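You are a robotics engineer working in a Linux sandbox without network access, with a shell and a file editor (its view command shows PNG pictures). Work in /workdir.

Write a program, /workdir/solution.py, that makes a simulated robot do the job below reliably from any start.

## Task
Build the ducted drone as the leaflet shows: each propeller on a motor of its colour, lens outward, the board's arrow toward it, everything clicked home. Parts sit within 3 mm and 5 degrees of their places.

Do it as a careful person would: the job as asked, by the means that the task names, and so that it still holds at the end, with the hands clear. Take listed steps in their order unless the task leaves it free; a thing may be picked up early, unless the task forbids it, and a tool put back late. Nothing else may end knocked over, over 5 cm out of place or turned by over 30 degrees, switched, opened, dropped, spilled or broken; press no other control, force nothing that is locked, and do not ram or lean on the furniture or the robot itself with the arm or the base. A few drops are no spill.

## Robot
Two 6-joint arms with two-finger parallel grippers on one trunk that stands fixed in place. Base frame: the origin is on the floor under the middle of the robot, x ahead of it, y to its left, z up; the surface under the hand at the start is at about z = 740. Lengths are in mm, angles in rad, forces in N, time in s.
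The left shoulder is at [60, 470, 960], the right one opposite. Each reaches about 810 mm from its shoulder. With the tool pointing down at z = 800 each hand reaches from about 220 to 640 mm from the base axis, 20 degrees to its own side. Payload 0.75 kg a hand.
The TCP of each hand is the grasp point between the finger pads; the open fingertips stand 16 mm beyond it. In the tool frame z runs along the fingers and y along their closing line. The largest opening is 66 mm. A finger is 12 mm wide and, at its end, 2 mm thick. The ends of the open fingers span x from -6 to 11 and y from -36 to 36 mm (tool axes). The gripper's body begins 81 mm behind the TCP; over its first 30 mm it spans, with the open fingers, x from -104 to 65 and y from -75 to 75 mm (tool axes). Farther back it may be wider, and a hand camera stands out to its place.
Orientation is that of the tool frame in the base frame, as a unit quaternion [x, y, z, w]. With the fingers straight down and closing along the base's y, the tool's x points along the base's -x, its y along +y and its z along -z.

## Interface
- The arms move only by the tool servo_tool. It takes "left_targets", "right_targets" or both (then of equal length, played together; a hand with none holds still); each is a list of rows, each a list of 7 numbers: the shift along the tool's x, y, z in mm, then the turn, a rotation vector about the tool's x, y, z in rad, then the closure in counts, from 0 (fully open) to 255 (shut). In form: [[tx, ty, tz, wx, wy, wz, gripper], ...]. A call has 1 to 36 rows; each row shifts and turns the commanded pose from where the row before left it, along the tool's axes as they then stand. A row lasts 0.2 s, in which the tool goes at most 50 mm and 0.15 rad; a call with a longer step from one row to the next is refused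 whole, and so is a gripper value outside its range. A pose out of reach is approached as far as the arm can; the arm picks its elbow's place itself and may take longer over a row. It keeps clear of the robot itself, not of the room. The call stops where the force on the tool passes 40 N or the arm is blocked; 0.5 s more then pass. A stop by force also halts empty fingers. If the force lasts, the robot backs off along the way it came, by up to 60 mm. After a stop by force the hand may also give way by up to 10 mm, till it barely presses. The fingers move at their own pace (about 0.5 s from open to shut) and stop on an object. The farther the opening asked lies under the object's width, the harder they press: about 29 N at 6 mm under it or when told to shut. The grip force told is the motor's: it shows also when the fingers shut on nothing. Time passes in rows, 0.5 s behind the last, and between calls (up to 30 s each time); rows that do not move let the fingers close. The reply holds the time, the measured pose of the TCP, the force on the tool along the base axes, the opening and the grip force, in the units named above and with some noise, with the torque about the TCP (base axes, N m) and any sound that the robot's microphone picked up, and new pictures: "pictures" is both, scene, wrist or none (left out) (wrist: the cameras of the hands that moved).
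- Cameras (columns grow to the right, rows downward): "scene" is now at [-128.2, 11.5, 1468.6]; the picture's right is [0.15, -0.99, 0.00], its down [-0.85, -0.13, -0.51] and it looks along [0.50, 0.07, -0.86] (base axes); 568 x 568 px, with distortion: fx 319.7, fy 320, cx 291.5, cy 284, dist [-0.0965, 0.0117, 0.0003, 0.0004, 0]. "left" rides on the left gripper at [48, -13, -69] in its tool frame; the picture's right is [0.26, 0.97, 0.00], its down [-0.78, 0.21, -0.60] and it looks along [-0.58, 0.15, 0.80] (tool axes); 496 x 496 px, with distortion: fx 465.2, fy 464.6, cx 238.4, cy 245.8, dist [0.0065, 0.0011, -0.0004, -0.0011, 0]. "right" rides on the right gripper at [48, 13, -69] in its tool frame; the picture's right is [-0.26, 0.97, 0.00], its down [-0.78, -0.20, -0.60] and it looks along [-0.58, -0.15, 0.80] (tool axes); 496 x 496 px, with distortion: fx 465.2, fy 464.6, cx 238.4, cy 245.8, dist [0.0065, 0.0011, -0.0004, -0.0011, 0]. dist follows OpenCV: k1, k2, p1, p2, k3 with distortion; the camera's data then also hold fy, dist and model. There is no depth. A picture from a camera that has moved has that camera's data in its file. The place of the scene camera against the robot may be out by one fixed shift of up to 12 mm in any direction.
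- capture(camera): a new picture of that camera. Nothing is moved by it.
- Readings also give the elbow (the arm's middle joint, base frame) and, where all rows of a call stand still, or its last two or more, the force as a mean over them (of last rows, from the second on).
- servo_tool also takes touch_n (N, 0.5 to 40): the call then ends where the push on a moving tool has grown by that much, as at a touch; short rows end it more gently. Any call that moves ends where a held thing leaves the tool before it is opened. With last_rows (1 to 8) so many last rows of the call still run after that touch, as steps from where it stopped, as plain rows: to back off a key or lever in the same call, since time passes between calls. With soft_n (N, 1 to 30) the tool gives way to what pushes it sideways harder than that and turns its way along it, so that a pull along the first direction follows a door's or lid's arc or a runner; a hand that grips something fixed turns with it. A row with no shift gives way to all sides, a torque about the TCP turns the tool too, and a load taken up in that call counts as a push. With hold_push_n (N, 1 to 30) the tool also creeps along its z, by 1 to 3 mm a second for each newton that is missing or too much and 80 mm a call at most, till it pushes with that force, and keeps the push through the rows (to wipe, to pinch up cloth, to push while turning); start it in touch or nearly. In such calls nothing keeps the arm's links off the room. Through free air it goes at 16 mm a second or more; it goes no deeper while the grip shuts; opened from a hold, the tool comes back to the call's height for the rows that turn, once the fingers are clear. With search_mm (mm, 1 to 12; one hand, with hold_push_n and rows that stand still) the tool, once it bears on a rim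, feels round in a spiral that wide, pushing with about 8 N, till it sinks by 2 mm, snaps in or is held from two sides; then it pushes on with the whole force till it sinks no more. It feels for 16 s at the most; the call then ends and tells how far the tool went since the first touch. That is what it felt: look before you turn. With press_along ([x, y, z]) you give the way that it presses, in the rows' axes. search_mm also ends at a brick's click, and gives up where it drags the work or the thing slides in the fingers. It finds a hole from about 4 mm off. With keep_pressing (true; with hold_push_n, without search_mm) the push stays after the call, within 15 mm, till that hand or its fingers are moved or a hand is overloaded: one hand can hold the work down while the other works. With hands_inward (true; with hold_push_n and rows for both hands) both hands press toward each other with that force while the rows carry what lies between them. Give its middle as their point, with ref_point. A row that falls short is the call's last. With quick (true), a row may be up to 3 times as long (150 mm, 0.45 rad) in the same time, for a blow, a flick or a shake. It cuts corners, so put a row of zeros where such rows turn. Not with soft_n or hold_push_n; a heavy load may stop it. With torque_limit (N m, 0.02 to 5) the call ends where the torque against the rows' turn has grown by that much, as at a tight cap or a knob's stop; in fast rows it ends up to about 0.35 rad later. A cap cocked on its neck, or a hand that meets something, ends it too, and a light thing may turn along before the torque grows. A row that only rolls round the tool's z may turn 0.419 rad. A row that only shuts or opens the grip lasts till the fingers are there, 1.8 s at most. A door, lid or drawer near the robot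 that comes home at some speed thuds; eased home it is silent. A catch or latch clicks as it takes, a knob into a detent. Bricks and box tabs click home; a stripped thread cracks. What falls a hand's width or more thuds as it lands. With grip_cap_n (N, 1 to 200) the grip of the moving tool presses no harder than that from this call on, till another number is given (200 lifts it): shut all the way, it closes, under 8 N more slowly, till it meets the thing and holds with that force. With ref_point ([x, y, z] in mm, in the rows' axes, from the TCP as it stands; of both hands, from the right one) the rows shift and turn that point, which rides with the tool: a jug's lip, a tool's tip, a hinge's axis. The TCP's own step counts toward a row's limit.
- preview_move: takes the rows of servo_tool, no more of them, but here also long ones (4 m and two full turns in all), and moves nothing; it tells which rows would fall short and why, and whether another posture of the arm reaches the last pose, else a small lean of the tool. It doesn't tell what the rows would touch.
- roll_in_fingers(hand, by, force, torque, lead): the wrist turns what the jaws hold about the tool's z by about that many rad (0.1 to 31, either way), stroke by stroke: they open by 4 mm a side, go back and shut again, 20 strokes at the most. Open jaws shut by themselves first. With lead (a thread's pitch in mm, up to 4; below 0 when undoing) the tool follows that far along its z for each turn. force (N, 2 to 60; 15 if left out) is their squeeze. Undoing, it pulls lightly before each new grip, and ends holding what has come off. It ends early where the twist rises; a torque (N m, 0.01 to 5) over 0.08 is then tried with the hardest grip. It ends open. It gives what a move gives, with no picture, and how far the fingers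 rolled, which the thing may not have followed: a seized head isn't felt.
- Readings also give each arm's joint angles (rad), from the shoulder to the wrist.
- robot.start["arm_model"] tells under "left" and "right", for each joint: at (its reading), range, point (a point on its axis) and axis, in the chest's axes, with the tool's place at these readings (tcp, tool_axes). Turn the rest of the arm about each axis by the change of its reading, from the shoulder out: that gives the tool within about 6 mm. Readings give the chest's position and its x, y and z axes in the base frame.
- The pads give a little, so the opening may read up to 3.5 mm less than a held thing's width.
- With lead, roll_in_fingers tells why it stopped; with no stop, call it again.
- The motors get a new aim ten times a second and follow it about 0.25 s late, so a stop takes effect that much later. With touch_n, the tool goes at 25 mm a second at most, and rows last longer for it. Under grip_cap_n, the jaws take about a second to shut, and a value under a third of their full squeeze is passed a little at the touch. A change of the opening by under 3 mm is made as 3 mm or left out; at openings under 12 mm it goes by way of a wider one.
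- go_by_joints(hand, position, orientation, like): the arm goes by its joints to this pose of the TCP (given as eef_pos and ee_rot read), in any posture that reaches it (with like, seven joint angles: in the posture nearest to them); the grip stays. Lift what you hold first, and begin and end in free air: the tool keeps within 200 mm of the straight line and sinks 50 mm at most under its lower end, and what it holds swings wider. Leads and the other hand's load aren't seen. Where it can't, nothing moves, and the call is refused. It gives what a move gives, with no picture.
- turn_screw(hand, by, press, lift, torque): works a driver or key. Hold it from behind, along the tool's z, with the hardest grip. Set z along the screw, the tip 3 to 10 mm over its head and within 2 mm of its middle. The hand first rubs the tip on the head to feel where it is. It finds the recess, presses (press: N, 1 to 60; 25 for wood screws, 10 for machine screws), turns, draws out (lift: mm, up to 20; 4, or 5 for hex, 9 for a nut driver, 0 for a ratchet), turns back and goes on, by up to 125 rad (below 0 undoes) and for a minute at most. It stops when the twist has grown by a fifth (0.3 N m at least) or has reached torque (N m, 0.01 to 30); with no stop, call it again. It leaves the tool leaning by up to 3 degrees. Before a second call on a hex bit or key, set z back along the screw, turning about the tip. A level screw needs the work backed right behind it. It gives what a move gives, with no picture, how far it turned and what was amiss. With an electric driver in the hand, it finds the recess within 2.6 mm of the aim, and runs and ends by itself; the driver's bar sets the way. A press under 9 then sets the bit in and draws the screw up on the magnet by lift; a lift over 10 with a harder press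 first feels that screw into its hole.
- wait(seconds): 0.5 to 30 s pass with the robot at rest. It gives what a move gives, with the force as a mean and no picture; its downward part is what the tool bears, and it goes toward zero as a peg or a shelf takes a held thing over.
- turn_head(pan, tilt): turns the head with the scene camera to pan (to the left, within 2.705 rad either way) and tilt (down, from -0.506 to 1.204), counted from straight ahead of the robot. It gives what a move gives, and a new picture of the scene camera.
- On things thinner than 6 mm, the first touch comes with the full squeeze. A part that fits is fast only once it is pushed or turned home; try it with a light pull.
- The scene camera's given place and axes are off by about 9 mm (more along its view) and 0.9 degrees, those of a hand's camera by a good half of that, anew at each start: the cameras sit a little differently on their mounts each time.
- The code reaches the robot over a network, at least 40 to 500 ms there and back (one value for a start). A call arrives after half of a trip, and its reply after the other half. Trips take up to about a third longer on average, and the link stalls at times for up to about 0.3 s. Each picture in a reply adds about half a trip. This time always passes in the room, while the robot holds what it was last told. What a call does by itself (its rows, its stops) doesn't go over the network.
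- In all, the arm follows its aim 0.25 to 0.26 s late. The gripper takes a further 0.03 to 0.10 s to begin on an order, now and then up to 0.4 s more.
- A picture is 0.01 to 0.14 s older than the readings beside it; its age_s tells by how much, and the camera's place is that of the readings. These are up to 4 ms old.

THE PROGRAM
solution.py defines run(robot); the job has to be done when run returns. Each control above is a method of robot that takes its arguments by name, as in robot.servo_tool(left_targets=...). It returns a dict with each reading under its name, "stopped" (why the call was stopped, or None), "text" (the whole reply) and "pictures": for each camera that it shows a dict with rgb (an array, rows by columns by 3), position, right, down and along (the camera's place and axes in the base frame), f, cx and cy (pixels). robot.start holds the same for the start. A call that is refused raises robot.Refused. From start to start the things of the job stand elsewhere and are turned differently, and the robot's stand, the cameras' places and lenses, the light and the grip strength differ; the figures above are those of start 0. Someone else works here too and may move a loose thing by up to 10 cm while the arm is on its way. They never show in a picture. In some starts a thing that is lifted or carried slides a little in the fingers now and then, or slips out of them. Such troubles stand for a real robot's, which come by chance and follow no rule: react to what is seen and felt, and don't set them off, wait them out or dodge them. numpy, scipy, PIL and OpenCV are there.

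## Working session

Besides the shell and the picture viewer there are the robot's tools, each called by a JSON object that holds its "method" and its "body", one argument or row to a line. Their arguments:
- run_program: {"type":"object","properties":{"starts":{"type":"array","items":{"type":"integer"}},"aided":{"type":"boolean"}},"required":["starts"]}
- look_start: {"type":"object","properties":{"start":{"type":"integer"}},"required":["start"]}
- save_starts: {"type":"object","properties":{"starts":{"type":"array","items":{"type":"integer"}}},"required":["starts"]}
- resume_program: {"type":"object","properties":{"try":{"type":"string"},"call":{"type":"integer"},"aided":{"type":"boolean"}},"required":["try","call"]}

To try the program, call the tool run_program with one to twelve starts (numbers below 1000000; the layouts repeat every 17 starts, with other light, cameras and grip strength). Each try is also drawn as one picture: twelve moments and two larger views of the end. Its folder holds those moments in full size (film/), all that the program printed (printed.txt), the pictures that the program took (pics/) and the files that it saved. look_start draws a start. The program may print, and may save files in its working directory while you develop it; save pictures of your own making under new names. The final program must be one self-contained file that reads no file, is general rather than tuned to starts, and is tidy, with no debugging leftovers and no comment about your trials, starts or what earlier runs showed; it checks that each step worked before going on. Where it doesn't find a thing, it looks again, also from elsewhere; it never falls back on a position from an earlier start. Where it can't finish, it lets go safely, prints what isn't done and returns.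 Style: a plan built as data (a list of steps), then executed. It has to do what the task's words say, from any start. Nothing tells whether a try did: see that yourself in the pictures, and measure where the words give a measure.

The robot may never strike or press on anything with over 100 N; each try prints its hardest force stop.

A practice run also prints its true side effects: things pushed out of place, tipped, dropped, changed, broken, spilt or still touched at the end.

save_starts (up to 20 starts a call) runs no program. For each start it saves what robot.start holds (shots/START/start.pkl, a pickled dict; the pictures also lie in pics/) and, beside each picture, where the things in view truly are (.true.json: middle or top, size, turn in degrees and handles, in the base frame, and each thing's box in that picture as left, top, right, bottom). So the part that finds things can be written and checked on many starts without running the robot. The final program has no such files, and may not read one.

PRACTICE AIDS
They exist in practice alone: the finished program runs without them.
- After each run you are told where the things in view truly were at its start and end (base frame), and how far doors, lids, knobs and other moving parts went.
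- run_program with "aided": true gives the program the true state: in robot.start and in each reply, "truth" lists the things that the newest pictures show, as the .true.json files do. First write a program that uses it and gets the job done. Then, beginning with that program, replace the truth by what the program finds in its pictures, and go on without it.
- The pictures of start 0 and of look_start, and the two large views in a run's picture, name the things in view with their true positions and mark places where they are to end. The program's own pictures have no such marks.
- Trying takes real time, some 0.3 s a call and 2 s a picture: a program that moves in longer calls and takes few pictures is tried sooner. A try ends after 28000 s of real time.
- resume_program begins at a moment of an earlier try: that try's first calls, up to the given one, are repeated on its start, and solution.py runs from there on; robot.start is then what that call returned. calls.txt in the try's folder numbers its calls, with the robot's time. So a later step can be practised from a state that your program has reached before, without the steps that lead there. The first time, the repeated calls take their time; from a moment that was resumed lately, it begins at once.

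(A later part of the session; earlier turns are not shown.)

```bash
cd /workdir; cat src/e_world.py src/f_choosing.py
```

```text
# ====================================================================== seeing
CELL = 2.5
GRID = np.stack(np.meshgrid(np.arange(150, 800, CELL), np.arange(-620, 620, CELL), indexing='ij'), -1)


def plan_view(eye, image, height):
    """A picture's map as seen from straight above at a height; NaN outside the picture."""
    points = apply(inv(eye.camera), np.dstack([GRID, np.full(GRID.shape[:2], height)]))
    pixels = np.where(points[..., 2:] > 50, eye.picture.project(points), -9).astype(np.float32)
    return cv2.remap(image.astype(np.float32), pixels[..., 0], pixels[..., 1], cv2.INTER_LINEAR, borderValue=np.nan)


def blurred(image, mm):
    return ndimage.gaussian_filter(np.nan_to_num(image), mm / CELL, truncate=2.5)


def on_level(eye, pixel, height):
    """Where the line of sight through a pixel meets a height."""
    camera = eye.camera
    ray = camera[:3, :3] @ eye.picture.rays(pixel)
    return camera[:3, 3] + ray * (height - camera[2, 3]) / ray[2]


class World:
    """All that is known of the things and of where the hands and cameras truly are."""

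    def __init__(self, robot):
        self.beliefs = beliefs = Filter()
        self.head, self.left, self.right = Head(robot, beliefs), Arm(robot, 'left', beliefs), Arm(robot, 'right', beliefs)
        self.arms, self.edge = (self.right, self.left), None
        kinds = {'parts tray': PARTS_TRAY, 'duct tray': DUCT_TRAY, 'chassis': CHASSIS, 'battery': BATTERY,
                 'flight board': BOARD, 'nose camera': CAMERA, 'canopy': CANOPY, 'antenna': ANTENNA,
                 **{f'pink propeller {n}': PROPELLERS[PINK] for n in (1, 2)},
                 **{f'green propeller {n}': PROPELLERS[GREEN] for n in (1, 2)},
                 **{f'duct {n}': DUCT for n in (1, 2, 3, 4)}}
        self.things = {name: Thing(name, kind, beliefs, 0 if kind is CHASSIS else 1 if 'duct' in name else -1) for name, kind in kinds.items()}
        self.chassis, self.trays = self.things['chassis'], (self.things['parts tray'], self.things['duct tray'])

    def known(self, *but):
        """The things whose places are known; what is mounted counts as a part of the chassis."""
        return [thing for thing in self.things.values() if thing.guess is not None and thing.seat is None and thing not in but]

    @property
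    def clicks(self):
        return self.left.clicks + self.right.clicks

    def held(self, arm):
        return next((thing for thing in self.known() if thing.holder is arm), None)

    def mount(self, thing, seat):
        thing.seat = seat
        self.chassis.mesh = join([self.chassis.mesh, thing.mesh.moved(seat)])
        self.chassis.cloud = np.vstack([self.chassis.cloud, apply(seat, thing.cloud)])

    def floor(self, point):
        """The height of the table or tray under a point."""
        for tray in self.trays:
            if tray.guess is not None and (np.abs(apply(inv(tray.pose), point)) < tray.mesh.points.max(0))[:2].all():
                return TABLE + 5
        return TABLE

    def scenery(self, eye, but):
        view = inv(eye.camera)
        things = [thing for thing in self.known() + [self.left.fingers, self.right.fingers] if thing is not but]
        return Layer(eye.picture, [thing.mesh.moved(view @ thing.pose) for thing in things
                                   if in_view(apply(view, thing.middle), 1.3 * thing.kind.radius, eye.picture)])

    def compare(self, eye, thing, scenery):
        """Fit a thing to a picture near its expected pose: the fit, how odd it is, and a function to accept it."""
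        view, middle, picture = inv(eye.camera), thing.middle, eye.picture
        about, expected = apply(view, middle), view @ thing.pose
        H = self.beliefs.rows(thing.slopes(middle)) - self.beliefs.rows(eye.camera_slopes(middle))
        H = np.kron(np.eye(2), view[:3, :3]) @ H
        grain = 0.07 + 0.4 * length(about) / picture.focal[0]
        slant = 1.5 * grain / min(thing.kind.radius, 60)
        noise = spread(np.degrees(slant), (grain, grain, 0.4 * slant * length(about)))
        doubt = H @ self.beliefs.P @ H.T + noise
        result = fit(thing.mesh, scenery, expected, doubt, about, first_guess(thing.mesh, scenery, expected, doubt, about))

        def residual():
            return twist(result.pose @ inv(thing.pose) @ eye.camera, about)

        oddness = residual() @ np.linalg.solve(doubt, residual())
        DEBUG.update(thing=thing, result=result, odd=oddness, res=residual())  # dev
        return result, oddness, lambda: self.beliefs.update(H, noise, result.info, residual)

    def track(self, eye, thing, leeways=((3, 3), (9, 12))):
        """Refine a thing's pose from the newest picture, allowing for more and more of a move. True if it is seen."""
        beliefs, scenery = self.beliefs, self.scenery(eye, thing)
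        if len(Outline(thing.mesh.moved(inv(eye.camera) @ thing.pose), scenery, 3.5)) < 10:
            return False
        before, options = beliefs.P.copy(), []
        for i, leeway in enumerate(((0, 0),) + tuple(leeways)):
            self.allow_move(thing, *leeway)
            result, oddness, accept = self.compare(eye, thing, scenery)
            report(eye, 'track')  # dev
            if result.share > 0.5 + 0.05 * i and result.hits >= 10 and oddness < 30:
                options.append((result.share - 0.06 * i, beliefs.P.copy(), accept))
                if result.share > 0.72:
                    break
        beliefs.P = before
        if options:
            _, beliefs.P, accept = max(options, key=lambda option: option[0])
            accept()
        return bool(options)

    def allow_move(self, thing, degrees, mm):
        """Allow for a thing having slid on its support, or between the fingers that hold it."""
        tilt = thing.kind.tilt * min(mm / 3, 1)
        self.beliefs.loosen(thing.name, spread(degrees * np.array([0.4, 1, 0.4]), mm * np.array([0.5, 0.1, 0.5])) if thing.holder
                            else spread((tilt, tilt, degrees), (mm, mm, tilt)))

    def spots(self, eye, thing, near):
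        """Places where a thing's colour shows and nothing known explains it, the likeliest first."""
        kind, picture, height, scenery = thing.kind, eye.picture, TABLE + 15, self.scenery(eye, thing)

        def covered(materials, margin):
            return ndimage.binary_dilation(plan_view(eye, scenery.mask(materials), height) > 0, iterations=margin)

        if kind.colour in HUES:
            alike = [c for c in HUES if abs((HUES[c][0] - HUES[kind.colour][0] + 180) % 360 - 180) < 30]
            image = plan_view(eye, picture.likeness(kind.colour), height) * ~covered(alike, 3)
        else:
            shade = plan_view(eye, picture.likeness(PLAIN), height)
            light = shade > np.nanpercentile(np.r_[shade[40:200].ravel(), 0], 75) - 0.3
            shade -= blurred(shade * light, 90) / (blurred(1.0 * light, 90) + 1e-3)
            if kind.colour == WHITE:
                on_dark = ndimage.binary_erosion(covered([SLATE], 1), iterations=3) * (shade + 0.35) / 0.2
                on_table = ~covered([SLATE, BLACK], 5) * (shade > -0.45) * (np.abs(shade) - 0.03) / 0.1
                image = np.clip(on_dark + on_table, 0, 1) * (plan_view(eye, picture.vivid, height) < 0.25)
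            else:
                image = np.clip((-shade - 0.25) / 0.3, 0, 1)
        response = blurred(image, 0.6 * kind.blob) - blurred(image, 1.3 * kind.blob)
        peaks = (response == ndimage.maximum_filter(response, int(1.5 * kind.blob / CELL) | 1)) & (response > 0.012)
        promise = np.sqrt(response[peaks]) / (1 + (np.linalg.norm(GRID[peaks] - near[:2], axis=1) / 260) ** 4)
        return [np.r_[GRID[peaks][i], height] for i in np.argsort(-promise)[:6] if promise[i] > 0.1 * promise.max()]

    def guesses(self, eye, thing, scenery, spot, rests):
        """The likeliest poses of a thing at a spot of the picture, out of all turns and the given ways of lying."""
        kind, picture, view = thing.kind, eye.picture, inv(eye.camera)
        pixel, scale = picture.project(apply(view, spot)), picture.focal[0] / length(apply(view, spot))
        floor = TABLE if thing in self.trays else self.floor(spot)
        step, trials = np.clip(np.degrees(10 / (scale * kind.radius)), 6, 15), []
        for rest in rests:
            period = kind.period if rest[2, 2] > 0.9 else 360
            for yaw in np.linspace(0, period, max(round(period / step), 1), endpoint=False):
                T = pose(rz(np.radians(yaw)) @ rest)
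                anchor = apply(T, kind.anchor)
                height = floor + 0.7 * kind.stand * (floor > TABLE) + anchor[2] - apply(T, kind.mesh.points)[:, 2].min()
                T[:3, 3] = on_level(eye, pixel, height) - anchor
                shift, score = Outline(thing.mesh.moved(view @ T), scenery, 3).best_shift(scale * (0.7 * kind.blob + 4))
                T[:3, 3] = on_level(eye, pixel + shift, height) - anchor
                trials.append((score, T))
        twins = [other.middle for other in self.known(thing) if other.kind.colour == kind.colour]
        return [T for score, T in sorted(trials, key=lambda trial: -trial[0])[:5]
                if score > 0.15 and all(length(apply(T, kind.middle) - twin) > 12 for twin in twins)]

    def choose(self, eye, thing, scenery, guesses):
        """Of several poses, the one that fits best after a little shifting and turning: its fit and the pose."""
        kind, options = thing.kind, []
        for T in guesses:
            thing.put(T, kind.doubt)
            result = self.compare(eye, thing, scenery)[0]
            found = eye.camera @ result.pose
            pixel = eye.picture.project(apply(result.pose, kind.middle))
            T = flat(degrees=np.degrees(rotvec(found[:3, :3] @ T[:3, :3].T)[2])) @ T
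            T[:3, 3] += on_level(eye, pixel, thing.middle[2]) - apply(T, kind.middle)
            options.append((result, T))
            report(eye, '  option')  # dev
        return max(options, key=lambda option: option[0].merit)

    def search(self, eye, thing, spots):
        """Look for a thing at these spots of the newest picture. True if it is found."""
        thing.guess = thing.holder = None
        kind, scenery, options = thing.kind, self.scenery(eye, thing), []
        for rests, spot in itertools.product((kind.rests[:1], kind.rests[1:]), spots):
            guesses = self.guesses(eye, thing, scenery, spot, rests)
            if guesses:
                result, T = self.choose(eye, thing, scenery, guesses)
                size = kind.radius * eye.picture.focal[0] / length(apply(result.pose, kind.middle))
                if result.share > 0.65 and result.hits > 0.5 * size:
                    options.append((result.merit, T))
                    if result.share > 0.85:
                        break
        if options:
            thing.put(max(options, key=lambda option: option[0])[1], kind.doubt)
            self.tell_turn(eye, thing)
            result, _, accept = self.compare(eye, thing, scenery)
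            report(eye, 'found')  # dev
            if result.share > 0.6:
                self.beliefs.loosen(thing.name, spread((0, 0, 20), (50, 50, 0)))
                accept()
                return True
        thing.guess = None
        return False

    def tell_turn(self, eye, thing):
        """Turn a thing that looks much the same from several sides if it fits the picture better so. True if it does."""
        if not thing.kind.mistaken:
            return False
        scenery, merits, guess = self.scenery(eye, thing), [], thing.guess
        turned = [guess @ flat(degrees=degrees) for degrees in (0,) + thing.kind.mistaken]
        before = self.beliefs.P.copy()
        self.allow_move(thing, 1, 0.5)
        for thing.guess in turned:
            merits.append(self.compare(eye, thing, scenery)[0].merit)
        best = np.argmax(merits - 2 * np.sign(np.arange(len(merits))))
        thing.guess = turned[best]
        if not best:
            self.beliefs.P = before
        note('   turn', thing.name, np.round(merits))  # dev
        return best > 0

    def measure_edge(self):
        """Find the table's near edge in the scene picture, as x = edge[0] * y + edge[1]."""
        shade = plan_view(self.head, self.head.picture.likeness(PLAIN), TABLE)
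        light = ndimage.binary_opening(shade > np.nanpercentile(shade[40:200, 100:-100], 75) - 0.45, np.ones((3, 9)))
        y, x = GRID[0, 120:-120:8, 1], GRID[light.argmax(0), 0, 0][120:-120:8] - CELL / 2
        slope = np.median((x[12:] - x[:-12]) / (y[12:] - y[:-12]))
        self.edge = slope, np.median(x - slope * y)


def in_view(point, radius, picture):
    """Whether a ball, given in the camera's frame, reaches into the picture."""
    return bool((np.abs(point[:2]) - 1.4 * radius < point[2] * picture.size / picture.focal * 0.55).all())


# ====================================================================== choosing grasps and places
Transfer = namedtuple('Transfer', 'cost arm grasp target')
NO_TRANSFER = Transfer(np.inf, None, None, None)


def room(tip, grasp, gap, points):
    """Roughly how far the nearest of these points is from the hand, leaving out what lies between the pads."""
    x, y, z = apply(inv(tip), points).T
    y, back = np.abs(y), -z
    finger = np.max([x - 5 - 0.2 * back, 0.94 * (-x - 5 - 0.36 * back), 0.91 * (y - gap / 2 - 1.7 - 0.45 * back), 2 * z + 2], axis=0)
    finger = np.where(y < grasp.width / 2 + 2, np.maximum(finger, 58 - back), finger)
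    camera = np.max([x - 64, -x - 34, y - 75, 66 - back], axis=0)
    body = np.max([x - 64, -x - 107, y - 75, 97 - back], axis=0)
    return min(finger.min(initial=99), min(camera.min(initial=99), body.min(initial=99)) / 2.5)


def hand_cloud(gap):
    """Points all over a hand, in its own frame."""
    return join([fingers_shape(gap), box(20, 22, -100, -68, PLAIN).at(44), box(85, 75, -160, -97, PLAIN).at(-22)]).cloud()


def crowding(tip, grasp, gap, points):
    """The cost of a hand being close to the table or to these points."""
    table = apply(tip, [(64, 0, -66), (64, 75, -97), (64, -75, -97), (-107, 75, -97), (-107, -75, -97)])[:, 2].min() - TABLE
    free = min(room(tip, grasp, gap, points[np.abs(points - tip[:3, 3]).max(1) < 170]), table / 3)
    return np.inf if free < -0.5 else 3 * max(4 - free, 0) ** 2


def tips_of(grasps):
    return np.array([grasp.tip for grasp in grasps])


def effort(arm, poses, grasps):
    """The cost of each grasp of a part at each of these poses, for the arm alone."""
    tips = np.array(poses)[:, None] @ tips_of(grasps)
    steep = np.clip(0.7 + tips[..., 2, 2], 0, None)
    return np.where(steep > 0, np.inf, arm.strain(tips) + 0.3 * arm.strain(raised(tips, 60)))


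def grasp_costs(grasps):
    return np.array([grasp.cost for grasp in grasps])


def release_gap(grasp):
    return min(grasp.width + 11, 66)


class Chooser:
    """Chooses grasps, hands and places from what the world knows."""

    def __init__(self, world):
        self.world = world

    def obstacles(self, *but):
        return np.vstack([apply(thing.pose, thing.cloud) for thing in self.world.known(*but) if thing.holder is None])

    def transfer(self, thing, grasps, targets, extra=0.0, arms=None):
        """The best hand, grasp and target for taking a thing from where it is to one of these poses."""
        points, best, arms = self.obstacles(thing), NO_TRANSFER, arms or self.world.arms
        here = np.vstack([points, apply(thing.pose, thing.cloud)]) if thing.kind is CHASSIS else points
        costs = np.array([effort(arm, [thing.pose], grasps) + effort(arm, targets, grasps) for arm in arms])
        costs += grasp_costs(grasps) + np.reshape(extra, (-1, 1))
        at_pick = {}
        for a, t, g in np.transpose(np.unravel_index(np.argsort(costs, axis=None)[:3000], costs.shape)):
            cost, grasp = costs[a, t, g], grasps[g]
            if cost >= best.cost:
                break
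            if g not in at_pick:
                at_pick[g] = crowding(thing.pose @ grasp.tip, grasp, grasp.gap, here)
            if cost + at_pick[g] < best.cost:
                cost += at_pick[g] + crowding(targets[t] @ grasp.tip, grasp, release_gap(grasp), points)
                if cost < best.cost:
                    best = Transfer(cost, arms[a], grasp, targets[t])
        return best

    def placing(self, thing, targets, extra=0.0):
        """The best of these poses for the hand that holds a thing to take it to."""
        arm, points = thing.holder, self.obstacles(thing)
        grasp = Grasp(inv(thing.local), arm.grasp.width, release_gap(arm.grasp), 0)
        costs, best = effort(arm, targets, [grasp])[:, 0] + extra, NO_TRANSFER
        for i in np.argsort(costs)[:60]:
            if costs[i] < best.cost:
                cost = costs[i] + crowding(targets[i] @ grasp.tip, grasp, grasp.gap, points)
                best = min(best, Transfer(cost, arm, grasp, targets[i]), key=lambda transfer: transfer.cost)
        return best

    def meeting(self, thing, giver, taker):
        """Where in the air one hand should hold out a thing, and by which grasp the other takes it."""
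        held, grasps = inv(thing.local), [grasp for grasp in thing.kind.grasps if grasp.tip[2, 2] < -0.98]
        hand = apply(held, hand_cloud(giver.gap))
        clash = np.array([room(grasp.tip, grasp, grasp.gap, hand) for grasp in grasps])
        clash = np.where(clash < 1.5, np.inf, np.clip(12 - clash, 0, None) * 2) + grasp_costs(grasps)
        poses = np.array([pose(rz(np.radians(toward)) @ ry(np.radians(tilt)) @ rz(np.radians(roll)), (x, y, TABLE + 130))
                          for x, y in itertools.product((260, 330), (-70, 0, 70)) for toward in range(0, 360, 20)
                          for tilt in (30, 45, 60, 75, 90) for roll in ROUND])
        giving = giver.strain(poses @ held) + giver.strain(poses @ held @ flat(z=-50)) + 100 * np.clip((poses @ held)[:, 2, 2], 0, None)
        poses, giving = poses[np.argsort(giving)[:3000]], np.sort(giving)[:3000]
        tips = poses[:, None] @ tips_of(grasps)
        costs = giving[:, None] + taker.strain(tips) + taker.strain(tips @ flat(z=-65)) + clash
        costs += 8 * (np.abs(tips[..., 2, 2] + 0.75) + np.abs((poses @ held)[:, 2, 2:3] + 0.75))
        p, g = np.unravel_index(np.argmin(costs), costs.shape)
        return Transfer(costs[p, g], taker, grasps[g], poses[p]) if np.isfinite(costs[p, g]) else NO_TRANSFER

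    def clear_height(self, load, start, goal):
        """How high the fingertips must be for a load to pass over everything between two poses."""
        points, a, b = self.obstacles(load), start[:2, 3], goal[:2, 3]
        along = np.clip((points[:, :2] - a) @ (b - a) / (length(b - a) ** 2 + 1e-6), 0, 1)
        near = np.linalg.norm(points[:, :2] - a - along[:, None] * (b - a), axis=1) < 2 * load.kind.radius + 30
        hang = max(tip[2, 3] - apply(tip @ load.local, load.cloud)[:, 2].min() for tip in (start, goal))
        return points[near, 2].max(initial=TABLE + 33) + 22 + max(hang, 0)

    def free_map(self, things):
        """For each cell of the plan view, the distance to the nearest of these things or to the table's edge."""
        taken = GRID[..., 0] < self.world.edge[0] * GRID[..., 1] + self.world.edge[1] - 12
        for thing in things:
            points = thing.cloud[thing.cloud[:, 2] > 6] if thing in self.world.trays else thing.cloud
            taken[cells(apply(thing.pose, points))] = True
        return ndimage.distance_transform_edt(~taken) * CELL

    def rest_places(self, thing, avoid=()):
        """Poses in which a thing could be put down clear of everything, and the cost of each."""
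        world, kind = self.world, thing.kind
        free = self.free_map(world.known(thing))
        for point in avoid:
            free = np.minimum(free, np.linalg.norm(GRID - point[:2], axis=2) - 45)
        far = max(apply(tray.pose, tray.cloud)[:, 0].max() for tray in world.trays)
        spots, free = GRID[::8, ::8].reshape(-1, 2), free[::8, ::8].ravel() - kind.radius
        costs = np.linalg.norm(spots - thing.middle[:2], axis=1) / 30 + np.clip(30 - free, 0, None)
        costs += np.min([np.abs(np.linalg.norm(spots - arm.shoulder[:2], axis=1) - 440) for arm in world.arms], axis=0) / 10
        costs[(free < 6) | (spots[:, 0] > far) | (spots[:, 0] < world.edge[1] + kind.radius + 25)] = np.inf
        lying = max(kind.rests, key=lambda rest: rest[2] @ thing.pose[2, :3])
        level = pose(rot(np.cross(thing.pose[:3, :3] @ lying[2], UP)) @ thing.pose[:3, :3])
        if kind is ANTENNA and abs(thing.pose[2, 2]) < 0.7:
            level = pose(rot(np.cross(thing.pose[:3, 2], UP) * -thing.pose[2, 2]) @ thing.pose[:3, :3])
        level[:3, 3] = -apply(level, kind.middle) * (1, 1, 0) - apply(level, kind.mesh.points)[:, 2].min() * UP
        chosen = [i for i in np.argsort(costs)[:60] if costs[i] < np.inf]
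        poses = [flat(*spots[i], world.floor(np.r_[spots[i], TABLE]), yaw) @ level for i in chosen for yaw in range(0, 360, 30)]
        return poses, np.repeat(costs[chosen], 12)

    def detour(self, thing, seats):
        """The best way to put a thing down where a hand can take it on to one of its seats."""
        poses, costs = self.rest_places(thing)
        grasps = thing.kind.grasps
        onward = [(effort(arm, poses, grasps) + effort(arm, seats, grasps).min(0) + grasp_costs(grasps)).min(1)
                  for arm in self.world.arms]
        return self.transfer(thing, thing.kind.holds, poses, costs + np.min(onward, axis=0)) if poses else NO_TRANSFER

    def awkwardness(self, poses):
        """How hard the drone would be to build with the chassis at each of these poses."""
        right, left = self.world.arms

        def stretch(arm, point):
            out = np.linalg.norm((poses @ np.r_[point, 0, 1])[:, :2] - arm.shoulder[:2], axis=1)
            return np.clip(out - 560, 0, None) / 20 + np.clip(out - 640, 0, None) ** 2 / 100

        cost = stretch(left, (TAIL, 0)) * 2 + sum(stretch(right, motor) + 0.7 * stretch(left, motor) for motor in MOTORS)
        for kind, seat in (BOARD, flat(z=DECK)), (CAMERA, flat(NOSE, z=DECK)), (CANOPY, flat(z=DECK)), (BATTERY, flat(z=POCKET)):
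            cost += np.minimum((effort(right, poses @ seat, kind.grasps) + grasp_costs(kind.grasps)).min(1), 80)
        return cost

    def workplace(self):
        """Where to slide the chassis: the transfer, how much easier it makes the work, and what lies in the way."""
        world, chassis = self.world, self.world.chassis
        (x, y), yaw = chassis.middle[:2], heading(chassis.pose[:3, 0])
        goals = np.array(list(itertools.product(np.arange(280, 480, 10), np.arange(-150, 150, 10), yaw + np.arange(-45, 46, 15))))
        loose = world.known(chassis, *world.trays)
        steps = np.linspace(0, 1, 15)[:, None, None] * (goals - (x, y, yaw)) + (x, y, yaw)
        turned = np.exp(1j * np.radians(steps[..., 2:])) * np.array([a + 1j * b for a, b in [*MOTORS, (35, 0), (-35, 0)]])
        discs = np.stack([steps[..., :1] + turned.real, steps[..., 1:2] + turned.imag], -1)

        def clearance(things):
            free = self.free_map(things)[cells(discs)].min(2) - 43
            return np.minimum(free[-1], (free + np.maximum(8 - free[0], 0) * np.linspace(1, 0, 15)[:, None]).min(0))

        free, blocked = clearance(world.trays), [(thing, clearance([thing]) < 5) for thing in loose if length(thing.middle - chassis.middle) < 400]
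        usable = np.nonzero(free > 5)[0]
        poses = np.array([flat(a, b, TABLE, turn) for a, b, turn in goals[usable]] + [chassis.pose])
        costs = self.awkwardness(poses)
        extra = (np.clip(18 - free, 0, None) * 0.6 + np.abs(goals[:, 2] - yaw) / 15 + sum(15 * hit for _, hit in blocked))[usable]
        best = np.argsort(costs[:-1] + extra)[:40]
        if not len(best):
            return NO_TRANSFER, 0.0, [], []
        transfer = self.transfer(chassis, CHASSIS.grasps, poses[best], 2 * (costs[best] + extra[best]))
        if transfer.arm is None:
            return transfer, 0.0, [], []
        i = best[np.argmin(np.abs(poses[best] - transfer.target).sum((1, 2)))]
        swept = discs[:, usable[i]].reshape(-1, 2)
        note('workplace', describe(transfer.target), transfer.arm.side, 'cost %.0f from %.0f free %.0f' % (costs[i], costs[-1], free[usable[i]]))  # dev
        return transfer, costs[-1] - costs[i], [thing for thing, hit in blocked if hit[usable[i]]], swept

    def viewpoint(self, arm, point, distance):
        """A pose in which the hand's camera has a point in the middle of its picture, or None."""
        offset = arm.mount[:3, 3] + distance * arm.mount[:3, 2]
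        leans, tips = [], []
        for yaw, lean in itertools.product(range(0, 360, 15), (-12, 0, 12, 24)):
            tip = pointing_down(point, yaw, lean) @ flat(*-offset)
            leans.append(abs(lean + 6) / 3)
            tips.append(raised(tip, max(TABLE + 85 - tip[2, 3], 0)))
        costs = arm.strain(np.array(tips)) + leans + 3 * np.abs(arm.solve(np.array(tips))[:, 5])
        return tips[np.nanargmin(costs)] if np.isfinite(costs).any() else None


def cells(points):
    """The indices in the plan view of these points."""
    index = np.clip(np.round((points[..., :2] - GRID[0, 0]) / CELL).astype(int), 0, np.array(GRID.shape[:2]) - 1)
    return index[..., 0], index[..., 1]
```

```bash
cd /workdir; cat src/g_skills.py src/h_job.py
```

```text
# ====================================================================== skills
Seat = namedtuple('Seat', 'pose entry turns clicks')


class Hands:
    """What the two hands can do: look, take, hand over, put down and press in."""

    def __init__(self, robot):
        self.world = World(robot)
        self.chooser = Chooser(self.world)

    def other(self, arm):
        return self.world.left if arm is self.world.right else self.world.right

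    # ---- getting about
    @staticmethod
    def home(arm):
        return pointing_down((290, np.copysign(500, arm.shoulder[1]), 990), 0, 0)

    @staticmethod
    def above(arm, tip, height):
        """The pose straight over this one, as near to a height as the arm can take it; none if it is that high."""
        for rise in np.arange(height - tip[2, 3], 5, -10):
            if arm.allows(arm.solve(raised(tip, rise))):
                return [raised(tip, rise)]
        return []

    def park(self, arm):
        if length((arm.tip - self.home(arm))[:3, 3]) > 60:
            arm.move(*self.above(arm, arm.tip, TABLE + 130), self.home(arm))

    def travel(self, arm, goal, alone=True):
        """Go to a pose over everything on the way, and take a picture there. A load is carried low and slowly."""
        if alone:
            self.park(self.other(arm))
        start, load, way = arm.tip, self.world.held(arm), []
        if (np.abs(twist(goal @ inv(start), start[:3, 3])) > (0.2, 0.2, 0.2, 20, 20, 500)).any():
            height = self.chooser.clear_height(load, start, goal) if load else TABLE + 115
            way = self.above(arm, start, height) + self.above(arm, goal, height)
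        arm.move(*way, goal, speed=28 if load else 40, still=1, look=True)

    # ---- looking
    def overview(self, pan=0.0):
        for arm in self.world.arms:
            self.park(arm)
        self.world.head.look(pan, 0.95)

    def view(self, point, distance=190):
        """Turn the camera of the nearer empty hand on a point, and check what is known against its picture."""
        world = self.world
        for arm in sorted(world.arms, key=lambda arm: length(point - arm.shoulder)):
            tip = None if world.held(arm) else self.chooser.viewpoint(arm, point, distance)
            if tip is not None:
                arm.ask_gap(66)
                self.travel(arm, tip)
                world.track(arm, arm.fingers, ())
                for thing in world.known():
                    if thing.holder is None and arm.sees(thing.middle, -thing.kind.radius):
                        world.track(arm, thing, ())
                return arm
        return None

    def found_by(self, eye, thing, near):
        return eye is not None and self.world.search(eye, thing, self.world.spots(eye, thing, near)[:3])

    def found_from_overview(self, thing):
        """Find a big thing in the scene picture, or a small one by a hand's camera where its colour shows there."""
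        world = self.world
        if thing.kind.radius > 40 < thing.kind.blob or thing is world.chassis:
            if self.found_by(world.head, thing, thing.last):
                return True
        for spot in world.spots(world.head, thing, thing.last):
            if any(arm.sees(spot, 90) and self.found_by(arm, thing, spot) for arm in world.arms):
                return True
            if self.found_by(self.view(spot), thing, spot):
                return True
        return False

    def locate(self, thing):
        """Find a thing whose place is not known: in the newest pictures, from the head, then all over the table."""
        if thing.guess is not None or any(arm.picture.fresh and self.found_by(arm, thing, thing.last) for arm in self.world.arms):
            return
        for pan in 0.0, np.copysign(0.5, thing.last[1]):
            self.overview(pan)
            if self.found_from_overview(thing):
                return
        points = [np.array([x, y, TABLE]) for x in (300, 460, 620) for y in range(-480, 481, 160)]
        for point in [thing.last] + sorted(points, key=lambda point: length(point - thing.last))[:10]:
            if self.found_by(self.view(point, 230), thing, point):
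                return
        raise Setback(f'the {thing.name} is nowhere to be seen')

    def see(self, arm, *things):
        """Refine the poses of things from the arm's newest picture; a loose one that does not show is lost."""
        for thing in things:
            if not self.world.track(arm, thing):
                if thing.holder is None:
                    thing.lose()
                raise Setback(f'the {thing.name} is not where it was')

    def align(self, arm, goal, point, slack, things, rounds=3):
        """Correct and look till the hand is at goal(), which follows what is seen."""
        for _ in range(rounds):
            if np.abs(twist(goal() @ inv(arm.tip), point()) / np.diag(slack) ** 0.5).max() < 1:
                return
            arm.trim(goal, point(), slack)
            arm.look()
            self.see(arm, *things)
            note('  align', twist(goal() @ inv(arm.tip), point()) * DEG)  # dev

    # ---- taking and putting down
    def grip(self, arm, thing, grasp):
        """Bring the open fingers round a thing, from above or, if the other hand holds it, head on, and shut them."""
        def tip(distance=0.0):
            goal = thing.pose @ grasp.tip
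            return goal @ flat(z=-distance) if thing.holder else raised(goal, distance)

        def check():
            self.see(arm, thing)
            if thing.kind is not CHASSIS and self.world.tell_turn(arm, thing):
                raise Setback(f'the {thing.name} lies another way round')

        arm.ask_gap(66)
        self.travel(arm, tip(65), alone=thing.holder is None)
        self.world.track(arm, arm.fingers, ())
        check()
        arm.move(tip(28), speed=15, still=1, look=True)
        check()
        arm.ask_gap(grasp.gap)
        arm.trim(lambda: tip(28), tip(28)[:3, 3], spread(3, (2, 2, 5)))
        arm.move(tip(2), speed=7, still=1, look=True)
        self.see(arm, thing)
        self.align(arm, tip, lambda: tip()[:3, 3], spread(2.5, 1.5), [thing], 2)
        arm.set_gap(0)
        note('grip', thing.name, 'gap', arm.gap, 'off', twist(inv(tip()) @ arm.tip, np.zeros(3)) * DEG)  # dev
        if not grasp.fits(arm.gap):
            raise Setback(f'the fingers did not close on the {thing.name} as they should')

    @staticmethod
    def own(arm, thing, grasp):
        """From now on the thing goes with this hand, whose fingers have centred it."""
        aside = (inv(arm.tip) @ thing.pose @ grasp.tip)[1, 3]
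        thing.put(arm.tip @ flat(y=-aside) @ inv(arm.tip) @ thing.pose, spread((2, 2, 3), (1, 0.5, 1)), arm)
        arm.grasp = grasp

    def pick(self, arm, thing, grasp):
        self.grip(arm, thing, grasp)
        self.own(arm, thing, grasp)
        arm.move(raised(arm.tip, 14), speed=5)
        arm.move(raised(arm.tip, 30), speed=15, still=1, look=True)
        self.see(arm, thing)

    def let_go(self, arm, gap=None):
        """Stop pressing, open the fingers a little and rise."""
        thing = self.world.held(arm)
        arm.relax()
        if thing:
            thing.put(thing.pose, spread(2, 2))
        gap, arm.grasp = gap or release_gap(arm.grasp), None
        arm.set_gap(gap)
        arm.move(*self.above(arm, arm.tip, arm.tip[2, 3] + 30) or [arm.tip], speed=10, still=1, look=True)

    def put_down(self, arm, thing, target):
        self.travel(arm, raised(target, 25) @ inv(thing.local))
        self.world.track(arm, thing)
        arm.move(raised(target, -2) @ inv(thing.local), speed=5, trust=0, still=1)
        self.let_go(arm)
        self.see(arm, thing)

    def carry(self, thing, transfer):
        if transfer.arm is None:
            raise Setback(f'no hand can move the {thing.name}')
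        self.pick(transfer.arm, thing, transfer.grasp)
        self.put_down(transfer.arm, thing, transfer.target)

    def hand_over(self, thing):
        """Pass a thing to the other hand, which takes it by one of its proper grasps."""
        giver, taker = thing.holder, self.other(thing.holder)
        cost, _, grasp, meeting = self.chooser.meeting(thing, giver, taker)
        if grasp is None:
            raise Setback(f'the hands cannot pass the {thing.name} on')
        note('meeting', cost, describe(meeting))  # dev
        self.travel(giver, meeting @ inv(thing.local))
        self.see(giver, thing)
        self.grip(taker, thing, grasp)
        gap, giver.grasp = release_gap(giver.grasp) + 6, None
        self.own(taker, thing, grasp)
        giver.set_gap(gap)
        giver.move(giver.tip @ flat(z=-50), speed=10)
        self.park(giver)
        taker.look()
        self.see(taker, thing)

    def slide(self, transfer):
        """Take the chassis by a motor and slide it over the table."""
        arm, grasp, chassis = transfer.arm, transfer.grasp, self.world.chassis
        self.grip(arm, chassis, grasp)
        start, goal = raised(arm.tip, 3), transfer.target @ grasp.tip
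        try:
            arm.move(start, raised(goal, start[2, 3] - goal[2, 3]), speed=14, still=1)
        finally:
            end = arm.tip @ inv(grasp.tip)
            chassis.put(flat(*end[:2, 3], TABLE, heading(end[:3, 0])), spread((0.1, 0.1, 8), (5, 5, 0.3)))
        self.let_go(arm, grasp.gap)
        self.see(arm, chassis)

    # ---- fitting
    def misfit(self, thing, seat):
        """How a part is turned and shifted from a seat of the chassis, in the seat's axes."""
        return twist(inv(self.world.chassis.pose @ seat.pose) @ thing.pose, np.zeros(3))

    def insert(self, arm, thing, seat):
        """Lower a held part into its seat, as far as it goes under a light push."""
        world, chassis = self.world, self.world.chassis

        def tip(height):
            return chassis.pose @ raised(seat.pose, height) @ inv(thing.local)

        def poised():
            height = np.clip(self.misfit(thing, seat)[5] - seat.entry, 1.5, 8)
            return arm.tip_at(arm.swung(arm.solve(tip(seat.entry)), height))

        def look(height):
            if height < seat.entry:
                world.allow_move(chassis, 0.3, 0.5)
            self.see(arm, thing, chassis)
            note('  went to', float(height), self.misfit(thing, seat) * DEG, arm.force)  # dev
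            return self.misfit(thing, seat)

        self.travel(arm, tip(seat.entry + 28))
        look(seat.entry + 28)
        for _ in range(5):
            arm.move(poised(), speed=7, still=1, look=True)
            look(seat.entry + 8)
            self.align(arm, poised, lambda: thing.pose[:3, 3], spread(1.2, (0.65, 0.65, 1.2)), [thing, chassis])
            drop = self.misfit(thing, seat)[5] - seat.entry + 3
            arm.follow([arm.swung(arm.q, -drop * share) for share in (0.3, 0.6, 0.8, 1)], trust=0, still=1, look=True)
            off = look(seat.entry - 3)
            for _ in range(3):
                if off[5] > seat.entry - 2 and length(off[3:5]) > 2.2:
                    break
                arm.move(tip(-1 if off[5] < seat.entry - 2 else off[5] - 5), speed=3, trust=0, still=1, look=True)
                before, off = off, look(0)
                if off[5] < 2.5 or (off[5] < seat.entry - 1.5 and length(off[3:5]) < 1 and before[5] - off[5] < 1):
                    return
            arm.move(raised(arm.tip, seat.entry + 9 - off[5]), speed=5)
        raise Setback(f'the {thing.name} does not go into its seat')

    def press(self, arm, point, forces):
        """Press harder and harder till a click is heard."""
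        clicks = arm.clicks
        for force in forces:
            if arm.clicks == clicks and length(arm.force) < 33 and not arm.stopped:
                arm.press(point, force, still=1)
                note('  pressed', force, arm.tip[:3, 3], arm.force, arm.gap)  # dev

    def push_home(self, thing):
        """Press a part that lies in its seat with the empty fingers."""
        _, arm, push, _ = self.chooser.transfer(thing, thing.kind.pushes, [thing.pose])
        if arm is None:
            raise Setback(f'no hand can press on the {thing.name}')

        def tip(height):
            return raised(thing.pose @ push.tip, height)

        arm.ask_gap(66)
        self.travel(arm, tip(45))
        self.see(arm, self.world.chassis, thing)
        arm.ask_gap(push.gap)
        arm.move(tip(16), speed=8, still=1)
        arm.trim(lambda: tip(16), tip(16)[:3, 3], spread(2.5, (1.3, 1.3, 5)))
        arm.move(tip(-2), speed=4, trust=0, still=1)
        self.press(arm, arm.tip[:3, 3], (11, 17, 23, 29))
        self.let_go(arm, np.clip(push.gap, 20, 58))
        self.world.allow_move(thing, 0.5, 1)
        self.world.allow_move(self.world.chassis, 0.5, 1)


# ====================================================================== the job
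class Builder(Hands):
    """The steps of the job. Each can be begun again after a setback."""

    def survey(self):
        world = self.world
        for arm in world.arms:
            world.track(arm, arm.fingers, ())
            arm.jump(self.home(arm))
        self.overview()
        world.measure_edge()
        for thing in sorted(world.things.values(), key=lambda thing: -thing.kind.radius * (thing.kind.blob > 40 or thing is world.chassis)):
            if thing.guess is None:
                tray = world.trays[thing.kind is DUCT]
                if thing is not world.chassis and tray.guess is not None and thing not in world.trays:
                    thing.last = tray.middle
                self.found_from_overview(thing)
        self.locate(world.chassis)

    def place_chassis(self):
        self.locate(self.world.chassis)
        transfer, gain, blockers, swept = self.chooser.workplace()
        if gain > 15:
            for thing in blockers:
                self.carry(thing, self.chooser.transfer(thing, thing.kind.holds, *self.chooser.rest_places(thing, swept)))
            self.slide(transfer)

    def seats(self, seat):
        return self.world.chassis.pose @ np.array([seat.pose @ flat(degrees=turn) for turn in seat.turns])

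    def fetch(self, thing, seat):
        """Get a part into a hand that can take it to its seat, by way of the table or the other hand if need be."""
        chooser, seats = self.chooser, self.seats(seat)
        direct = chooser.transfer(thing, thing.kind.grasps, seats)
        note('transfer', thing.name, direct.cost, direct.arm and direct.arm.side)  # dev
        if thing.pose[2, 2] < 0.7:
            _, arm, grasp, _ = first = chooser.transfer(thing, thing.kind.holds, [raised(thing.pose, 60)])
            note('  first', first.cost, arm and arm.side)  # dev
            if arm is None:
                raise Setback(f'no hand can take the {thing.name}')
            self.pick(arm, thing, grasp)
            return
        if direct.cost > 50:
            detour = chooser.detour(thing, seats)
            note('  detour', detour.cost, detour.arm and describe(detour.target))  # dev
            if detour.cost < direct.cost:
                self.carry(thing, detour)
                direct = chooser.transfer(thing, thing.kind.grasps, seats)
        if direct.arm is None:
            raise Setback(f'no hand can take the {thing.name} to its seat')
        self.pick(direct.arm, thing, direct.grasp)

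    def nearest(self, thing, seat):
        """The seat, turned the way that the part lies."""
        now = heading((inv(self.world.chassis.pose) @ thing.pose)[:3, 0])
        turn = now if len(seat.turns) > 2 else min(seat.turns, key=lambda turn: abs((turn - now + 180) % 360 - 180))
        return seat._replace(pose=seat.pose @ flat(degrees=turn))

    def lies_in(self, thing, seat, height):
        off = self.misfit(thing, self.nearest(thing, seat))
        return thing.holder is None and length(off[3:5]) < 2.5 and off[5] < height and length(off[:3]) < np.radians(1.5 + 2 * height)

    def fit(self, name, seat):
        world = self.world
        thing, chassis = world.things[name], world.chassis
        self.locate(chassis)
        self.locate(thing)
        if not self.lies_in(thing, seat, 6):
            if thing.holder is None:
                self.fetch(thing, seat)
            if thing.holder.grasp not in thing.kind.grasps:
                self.hand_over(thing)
            arm = thing.holder
            _, _, _, target = self.chooser.placing(thing, self.seats(seat))
            if target is None:
                raise Setback(f'the hand cannot take the {name} to its seat as it holds it')
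            thing.clicks = world.clicks
            self.insert(arm, thing, seat._replace(pose=inv(chassis.pose) @ target))
            if world.clicks == thing.clicks:
                self.press(arm, thing.middle, (11, 17, 23) if seat.clicks and thing.kind is not DUCT else (7,))
            self.let_go(arm)
        if seat.clicks and world.clicks == thing.clicks:
            self.push_home(thing)
        self.check(thing, seat)
        if seat.clicks and world.clicks == thing.clicks:
            raise Setback(f'the {name} did not click')
        world.mount(thing, self.nearest(thing, seat).pose)

    def check(self, thing, seat):
        """See that a part is in its seat, in the picture taken on letting go or else in a better one."""
        world = self.world
        for arm in world.arms:
            if arm.sees(thing.middle, 40) and world.track(arm, world.chassis) and world.track(arm, thing) and self.lies_in(thing, seat, 2):
                note('  checked', self.misfit(thing, self.nearest(thing, seat)) * DEG)  # dev
                return
        arm = self.view(thing.middle, 150)
        self.see(arm, world.chassis, thing)
        note('  checked again', self.misfit(thing, self.nearest(thing, seat)) * DEG)  # dev
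        if not self.lies_in(thing, seat, 2):
            raise Setback(f'the {thing.name} is not in its seat')

    def recover(self):
        """After a setback: find out what the hands still hold, and lift them clear."""
        for arm in self.world.arms:
            arm.look()
            thing = self.world.held(arm)
            if thing and not arm.grasp.fits(arm.gap):
                thing.lose()
                thing = arm.grasp = None
            if thing is None and arm.closure == 255:
                arm.relax()
                arm.set_gap(min(arm.gap + 12, 66))
            arm.move(*self.above(arm, arm.tip, TABLE + 70) or [arm.tip], speed=8, still=1, look=True)


PLAN = [('look over the table', Builder.survey, ()),
        ('slide the chassis within easy reach', Builder.place_chassis, ()),
        ('fit the flight board', Builder.fit, ('flight board', Seat(flat(z=DECK), 11, (0,), False))),
        ('fit the nose camera', Builder.fit, ('nose camera', Seat(flat(NOSE, z=DECK), 5.2, (0,), True))),
        ('fit the canopy', Builder.fit, ('canopy', Seat(flat(z=DECK), 11, ENDS, True))),
        ('fit the antenna', Builder.fit, ('antenna', Seat(flat(TAIL, z=DECK), 9, ROUND, True)))]
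PLAN += [(f'fit {name}', Builder.fit, (name, Seat(flat(*motor, BELL_TOP), 7, ROUND, True)))
         for name, motor in zip(('pink propeller 1', 'green propeller 1', 'green propeller 2', 'pink propeller 2'), MOTORS)]
PLAN += [(f'fit duct {n}', Builder.fit, (f'duct {n}', Seat(flat(*motor, DECK), 20, ROUND, True))) for n, motor in enumerate(MOTORS, 1)]
PLAN += [('fit the battery', Builder.fit, ('battery', Seat(flat(z=POCKET), 7.2, ENDS, True)))]
```

```bash
cd /workdir; cat build.py mk.sh m_steps.py devtail.py nv.sh pv.py rp.py replay.py ed.py lay.py; ls runs shots
```

```text
"""build.py [dev main file]: joins src/*.py into solution.py; with no argument it is the final form."""
import glob,sys,re
def source(): return ''.join(open(f).read() for f in sorted(glob.glob('/workdir/src/*.py')))
def final(): return ''.join(l for l in source().splitlines(True) if not l.rstrip().endswith('# dev')).rstrip('\n')+'\n'
def dev(main=None): return source()+'\n'+open('/workdir/devtail.py').read()+(open(main).read() if main else '')
if __name__=='__main__':
    a=sys.argv[1:]
    open('/workdir/solution.py','w').write(final() if not a else dev(None if a[0]=='dev' else a[0]))
    compile(open('/workdir/solution.py').read(),'solution.py','exec')
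#!/bin/bash
# mk.sh "step words,comma separated"
(cat m_steps.py; echo "STEPS = '$1'.split(',')") > /tmp/main_dev.py && python build.py /tmp/main_dev.py
def run(robot):
    r = Logged(robot)
    try:
        b = OPT['b'] = Builder(r)
        for title, action, arguments in PLAN:
            if not any(k in title for k in STEPS): continue
            note('STEP', title, 'time %.0f' % (CALLS[-1][2]['time'] if CALLS else 0))
            for attempt in range(3):
                try: action(b, *arguments); break
                except Setback as e:
                    note('SETBACK', e); print(len(CALLS), title, 'SETBACK', e); b.recover()
            else: break
        if 'leaflet' in STEPS:
            for y in -50, 0, 50, 100:
                b.world.left.ask_gap(66); b.travel(b.world.left, pointing_down((520, y + 60, 950), -20, 10))
    except Exception: traceback.print_exc()
    save_log(robot)
# ---------------------------------------------------------------- development only
import pickle, time, sys, traceback, base64, zlib
np.set_printoptions(precision=2, suppress=True, linewidth=200)
DEG = np.array([57.3, 57.3, 57.3, 1, 1, 1]); DEBUG = {}; NOTES = []; DRAW = []; CALLS = []; OPT = dict(draw=False, echo=False, base=0)
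def note(*a):
    s = '%3d ' % (len(CALLS) + OPT['base']) + ' '.join(('%.2f' % x if isinstance(x, float) else str(x)) for x in a); NOTES.append(s)
    if OPT['echo']: print(s)
def describe(T):
    return '(%.1f %.1f %.1f) yaw %.1f tilt %.1f' % (*T[:3, 3], heading(T[:3, 0] if abs(T[2, 2]) > 0.7 else T[:3, 2]), np.degrees(np.arccos(np.clip(T[2, 2], -1, 1))))
def report(eye, tag, *more):
    t, r = DEBUG['thing'], DEBUG['result']
    note('  ', tag, getattr(eye, 'side', 'head'), t.name, 'share %.2f hits %d odd %.1f blur %.0f/%d' % (r.share, r.hits, DEBUG['odd'], DEBUG.pop('blur', 0), DEBUG.pop('trials', 0)), DEBUG['res'] * (57.3, 57.3, 57.3, 1, 1, 1), describe(eye.camera @ r.pose), *more)
    if OPT['draw'] and 'outline' in DEBUG: DRAW.append((len(CALLS) + OPT['base'], t.name, tag, DEBUG['outline'], DEBUG['offset'], r.share))
class Logged:
    def __init__(s, robot): s.robot, s.start, s.Refused = robot, robot.start, robot.Refused
    def __getattr__(s, name):
        def call(**kw):
            try: rep = getattr(s.robot, name)(**kw)
            except s.Refused as e:
                note('REFUSED', name, str(e)[:200]); CALLS.append((name, kw, str(e))); raise
            d = dict(rep); d['pictures'] = {n: {k: v for k, v in p.items() if k != 'rgb'} for n, p in rep.get('pictures', {}).items()}
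            CALLS.append((name, kw, d))
            odd = [l for l in rep['text'].splitlines() if not l.startswith(('time', 'left', 'right', 'chest', 'head', 'stops so far', 'truth', 'taken'))]
            if odd: note('TEXT', ' | '.join(odd)[:300])
            return rep
        return call
def save_log(robot):
    if type(robot).__name__ == 'Replay': return
    open('notes.txt', 'w').write('\n'.join(NOTES) + '\n')
    pickle.dump(dict(start=robot.start, calls=CALLS), open('log.pkl', 'wb'))
#!/bin/bash
# nv.sh run from to: short notes
grep -v "option\|turn \|trim\| align \|found" runs/$1*/notes.txt | awk -v a=${2:-0} -v b=${3:-9999} '$1>=a && $1<=b' | grep -v "track.*share \(0.[56789]\|1.0\)" | sed 's/\[ */[/g; s/  */ /g' | cut -c1-${4:-150}
"""pv.py run call[,call..] [cols size]: sheet of the pictures that these calls returned."""
import sys,replay,numpy as np
R=replay.Replay(sys.argv[1]); ims=[];lab=[]
for c in sys.argv[2].split(','):
    i=int(c)-1
    for k,p in R.reply(i)['pictures'].items():
        ims.append((255*(p['rgb']/255)**0.7).astype(np.uint8)); lab.append('%s %s'%(c,k))
replay.sheet(ims,int(sys.argv[3]) if len(sys.argv)>3 else 3,int(sys.argv[4]) if len(sys.argv)>4 else 420,lab)
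"""Replays a run with the code that it ran (or the current one) and keeps the beliefs at chosen calls."""
import replay,sys,types,numpy as np,cv2
def load(name,own=True):
    if not own: return replay.module('/tmp/main_dev.py')
    f=replay.folder(name)+'/solution.py'; m=types.ModuleType('sol'); sys.modules['sol']=m; exec(compile(open(f).read(),f,'exec'),m.__dict__); return m
def upto(name,call,own=True,draw=False,hook=None):
    S=load(name,own); S.OPT['draw']=draw; R=replay.Replay(name,call)
    if hook:
        reply=R.reply
        def wrapped(i): hook(S,i); return reply(i)
        R.reply=wrapped
    try: S.run(R)
    except replay.Done: pass
    return S,S.OPT['b']
def overlay(S,eye,meshes,centre=None,half=80,size=600,marks=(),cam=None,pic=None):
    p=pic or eye.picture; view=S.inv(eye.camera if cam is None else cam)
    c=p.size/2 if centre is None else p.project(S.apply(view,centre)); half=int(half); x0,y0=np.clip((c-half).astype(int),0,p.size-2*half); k=size/(2*half)
    img=cv2.resize(np.clip(255*(p.rgb[y0:y0+2*half,x0:x0+2*half]/255)**0.65,0,255).astype(np.uint8),(size,size),interpolation=cv2.INTER_CUBIC)
    P=lambda q: tuple(np.round(((q-(x0,y0)+0.5)*k-0.5)*16).astype(int))
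    for m in meshes:
        m=m.moved(view); front=(m.heights<0)[m.sides]
        sharp=(m.normals[m.sides[:,0]]*m.normals[m.sides[:,1]]).sum(1)<0.6
        for a,b in m.points[m.edges[(front[:,0]!=front[:,1])|(front.all(1)&sharp)]]:
            if min(a[2],b[2])>10: cv2.line(img,P(p.project(a)),P(p.project(b)),(0,255,255),1,cv2.LINE_AA,4)
    for q in marks: cv2.circle(img,P(p.project(S.apply(view,q))),32,(255,0,0),-1,cv2.LINE_AA,4)
    return img
import glob,pickle,sys,types,cv2,numpy as np,build
def module(main=None):
    m=types.ModuleType('sol'); sys.modules['sol']=m; open('/tmp/sol_dev.py','w').write(build.dev(main)); exec(compile(build.dev(main),'/tmp/sol_dev.py','exec'),m.__dict__); return m
def folder(name): 
    f=glob.glob('runs/%s*'%name); assert len(f)==1,f; return f[0]
class Done(BaseException): pass
class Replay:
    replay=True
    class Refused(Exception): pass
    def __init__(s,name,stop=None):
        s.dir=folder(name); D=pickle.load(open(s.dir+'/log.pkl','rb')); s.start,s.calls,s.i,s.stop=D['start'],D['calls'],0,stop
        files=sorted(f for f in glob.glob(s.dir+'/pics/*.png')); n=sum(len(c[2]['pictures']) for c in s.calls if isinstance(c[2],dict)); s.files={}; it=iter(files[len(files)-n:])
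        for i,c in enumerate(s.calls):
            if isinstance(c[2],dict):
                for k in sorted(c[2]['pictures']): s.files[i,k]=next(it); assert k in s.files[i,k]
    def reply(s,i):
        rep=s.calls[i][2]
        if isinstance(rep,str): raise s.Refused(rep)
        return dict(rep,pictures={k:dict(p,rgb=cv2.imread(s.files[i,k])[:,:,::-1].copy()) for k,p in rep['pictures'].items()})
    def __getattr__(s,name):
        def call(**kw):
            if s.i>=len(s.calls) or s.i==s.stop: raise Done()
            n,k,rep=s.calls[s.i]
            if n!=name or set(k)!=set(kw) or k.get('pictures')!=kw.get('pictures'): print('replay diverges at call',s.i+1,n,name); raise Done()
            s.i+=1; return s.reply(s.i-1)
        return call
def drawn(entries,scale=2,crop=True):
    out=[]
    for n,name,tag,o,off,share in entries:
        p=o.picture; c=(o.pixels.min(0)+o.pixels.max(0))/2; h=int(np.clip(np.ptp(o.pixels,axis=0).max()*0.62+8,30,p.size[0]//2)) if crop else p.size[0]//2
        x0,y0=np.clip((c-h).astype(int),0,p.size-2*h); k=600/(2*h)
        img=cv2.resize(np.clip(255*(p.rgb[y0:y0+2*h,x0:x0+2*h]/255)**0.75,0,255).astype(np.uint8),(600,600),interpolation=cv2.INTER_CUBIC)
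        P=lambda q: tuple(np.round(((q-(x0,y0)+0.5)*k-0.5)*16).astype(int))
        for q,nr,f in zip(o.pixels,o.normals,off):
            if np.isfinite(f): cv2.line(img,P(q),P(q+f*nr),(255,255,0),1,cv2.LINE_AA,4)
            cv2.circle(img,P(q),24,(0,255,255) if np.isfinite(f) else (255,0,0),-1,cv2.LINE_AA,4)
        cv2.putText(img,'%d %s %.2f'%(n,name,share),(4,24),0,0.9,(255,255,0),2); out.append(img)
    return out
def sheet(ims,cols=4,size=380,labels=None,out='v/m.png'):
    import dev; dev.sheet(ims,out,cols,size,labels)
def sub(p,a,b):
    p='/workdir/src/'+p; s=open(p).read(); assert s.count(a)==1,(p,a,s.count(a)); open(p,'w').write(s.replace(a,b))
def cut(p,a,b,new):
    p='/workdir/src/'+p; s=open(p).read(); i=s.index(a); j=s.index(b,i+1) if b else len(s); open(p,'w').write(s[:i]+new+s[j:])
import json,glob,numpy as np
def truth(s):
    d={}
    for f in sorted(glob.glob(f'shots/{s}/pics/*.true.json')):
        for t in json.load(open(f))['things']: d[(t['name'],tuple(t['centre']))]=t
    return list(d.values())
if __name__=='__main__':
  for s in range(17):
    o=[]
    for n in ('chassis','parts tray','duct tray','nose camera','canopy','battery','antenna'):
        t=[t for t in truth(s) if n in t['name']]
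        if not t: o.append(n+'?'); continue
        t=t[0]; c=t['centre']; r=np.hypot(c[0]-60,c[1]+470); az=np.degrees(np.arctan2(c[1]+470,c[0]-60))
        o.append('%s %d,%d y%d'%(n[:3],c[0],c[1],(t['yaw']-90+180)%360-180)+('' if 'tray' in n else ' r%d/%d'%(r,(t['yaw']-90-az+180)%360-180))+(' z%d t%d'%(t['foot_top_z'][0],t['tilt']) if n=='antenna' else ''))
    print(s,' | '.join(o))
runs:
002_start9
003_start9
004_start9
005_start1
006_start12
006_start4
007_start1
007_start10
007_start13
007_start15
007_start16
007_start3
007_start4
007_start8
008_start0
008_start13
009_start0
009_start10
010_start0
010_start15
010_start9

shots:
0
1
10
11
12
13
14
15
16
2
3
4
5
6
7
8
9
```

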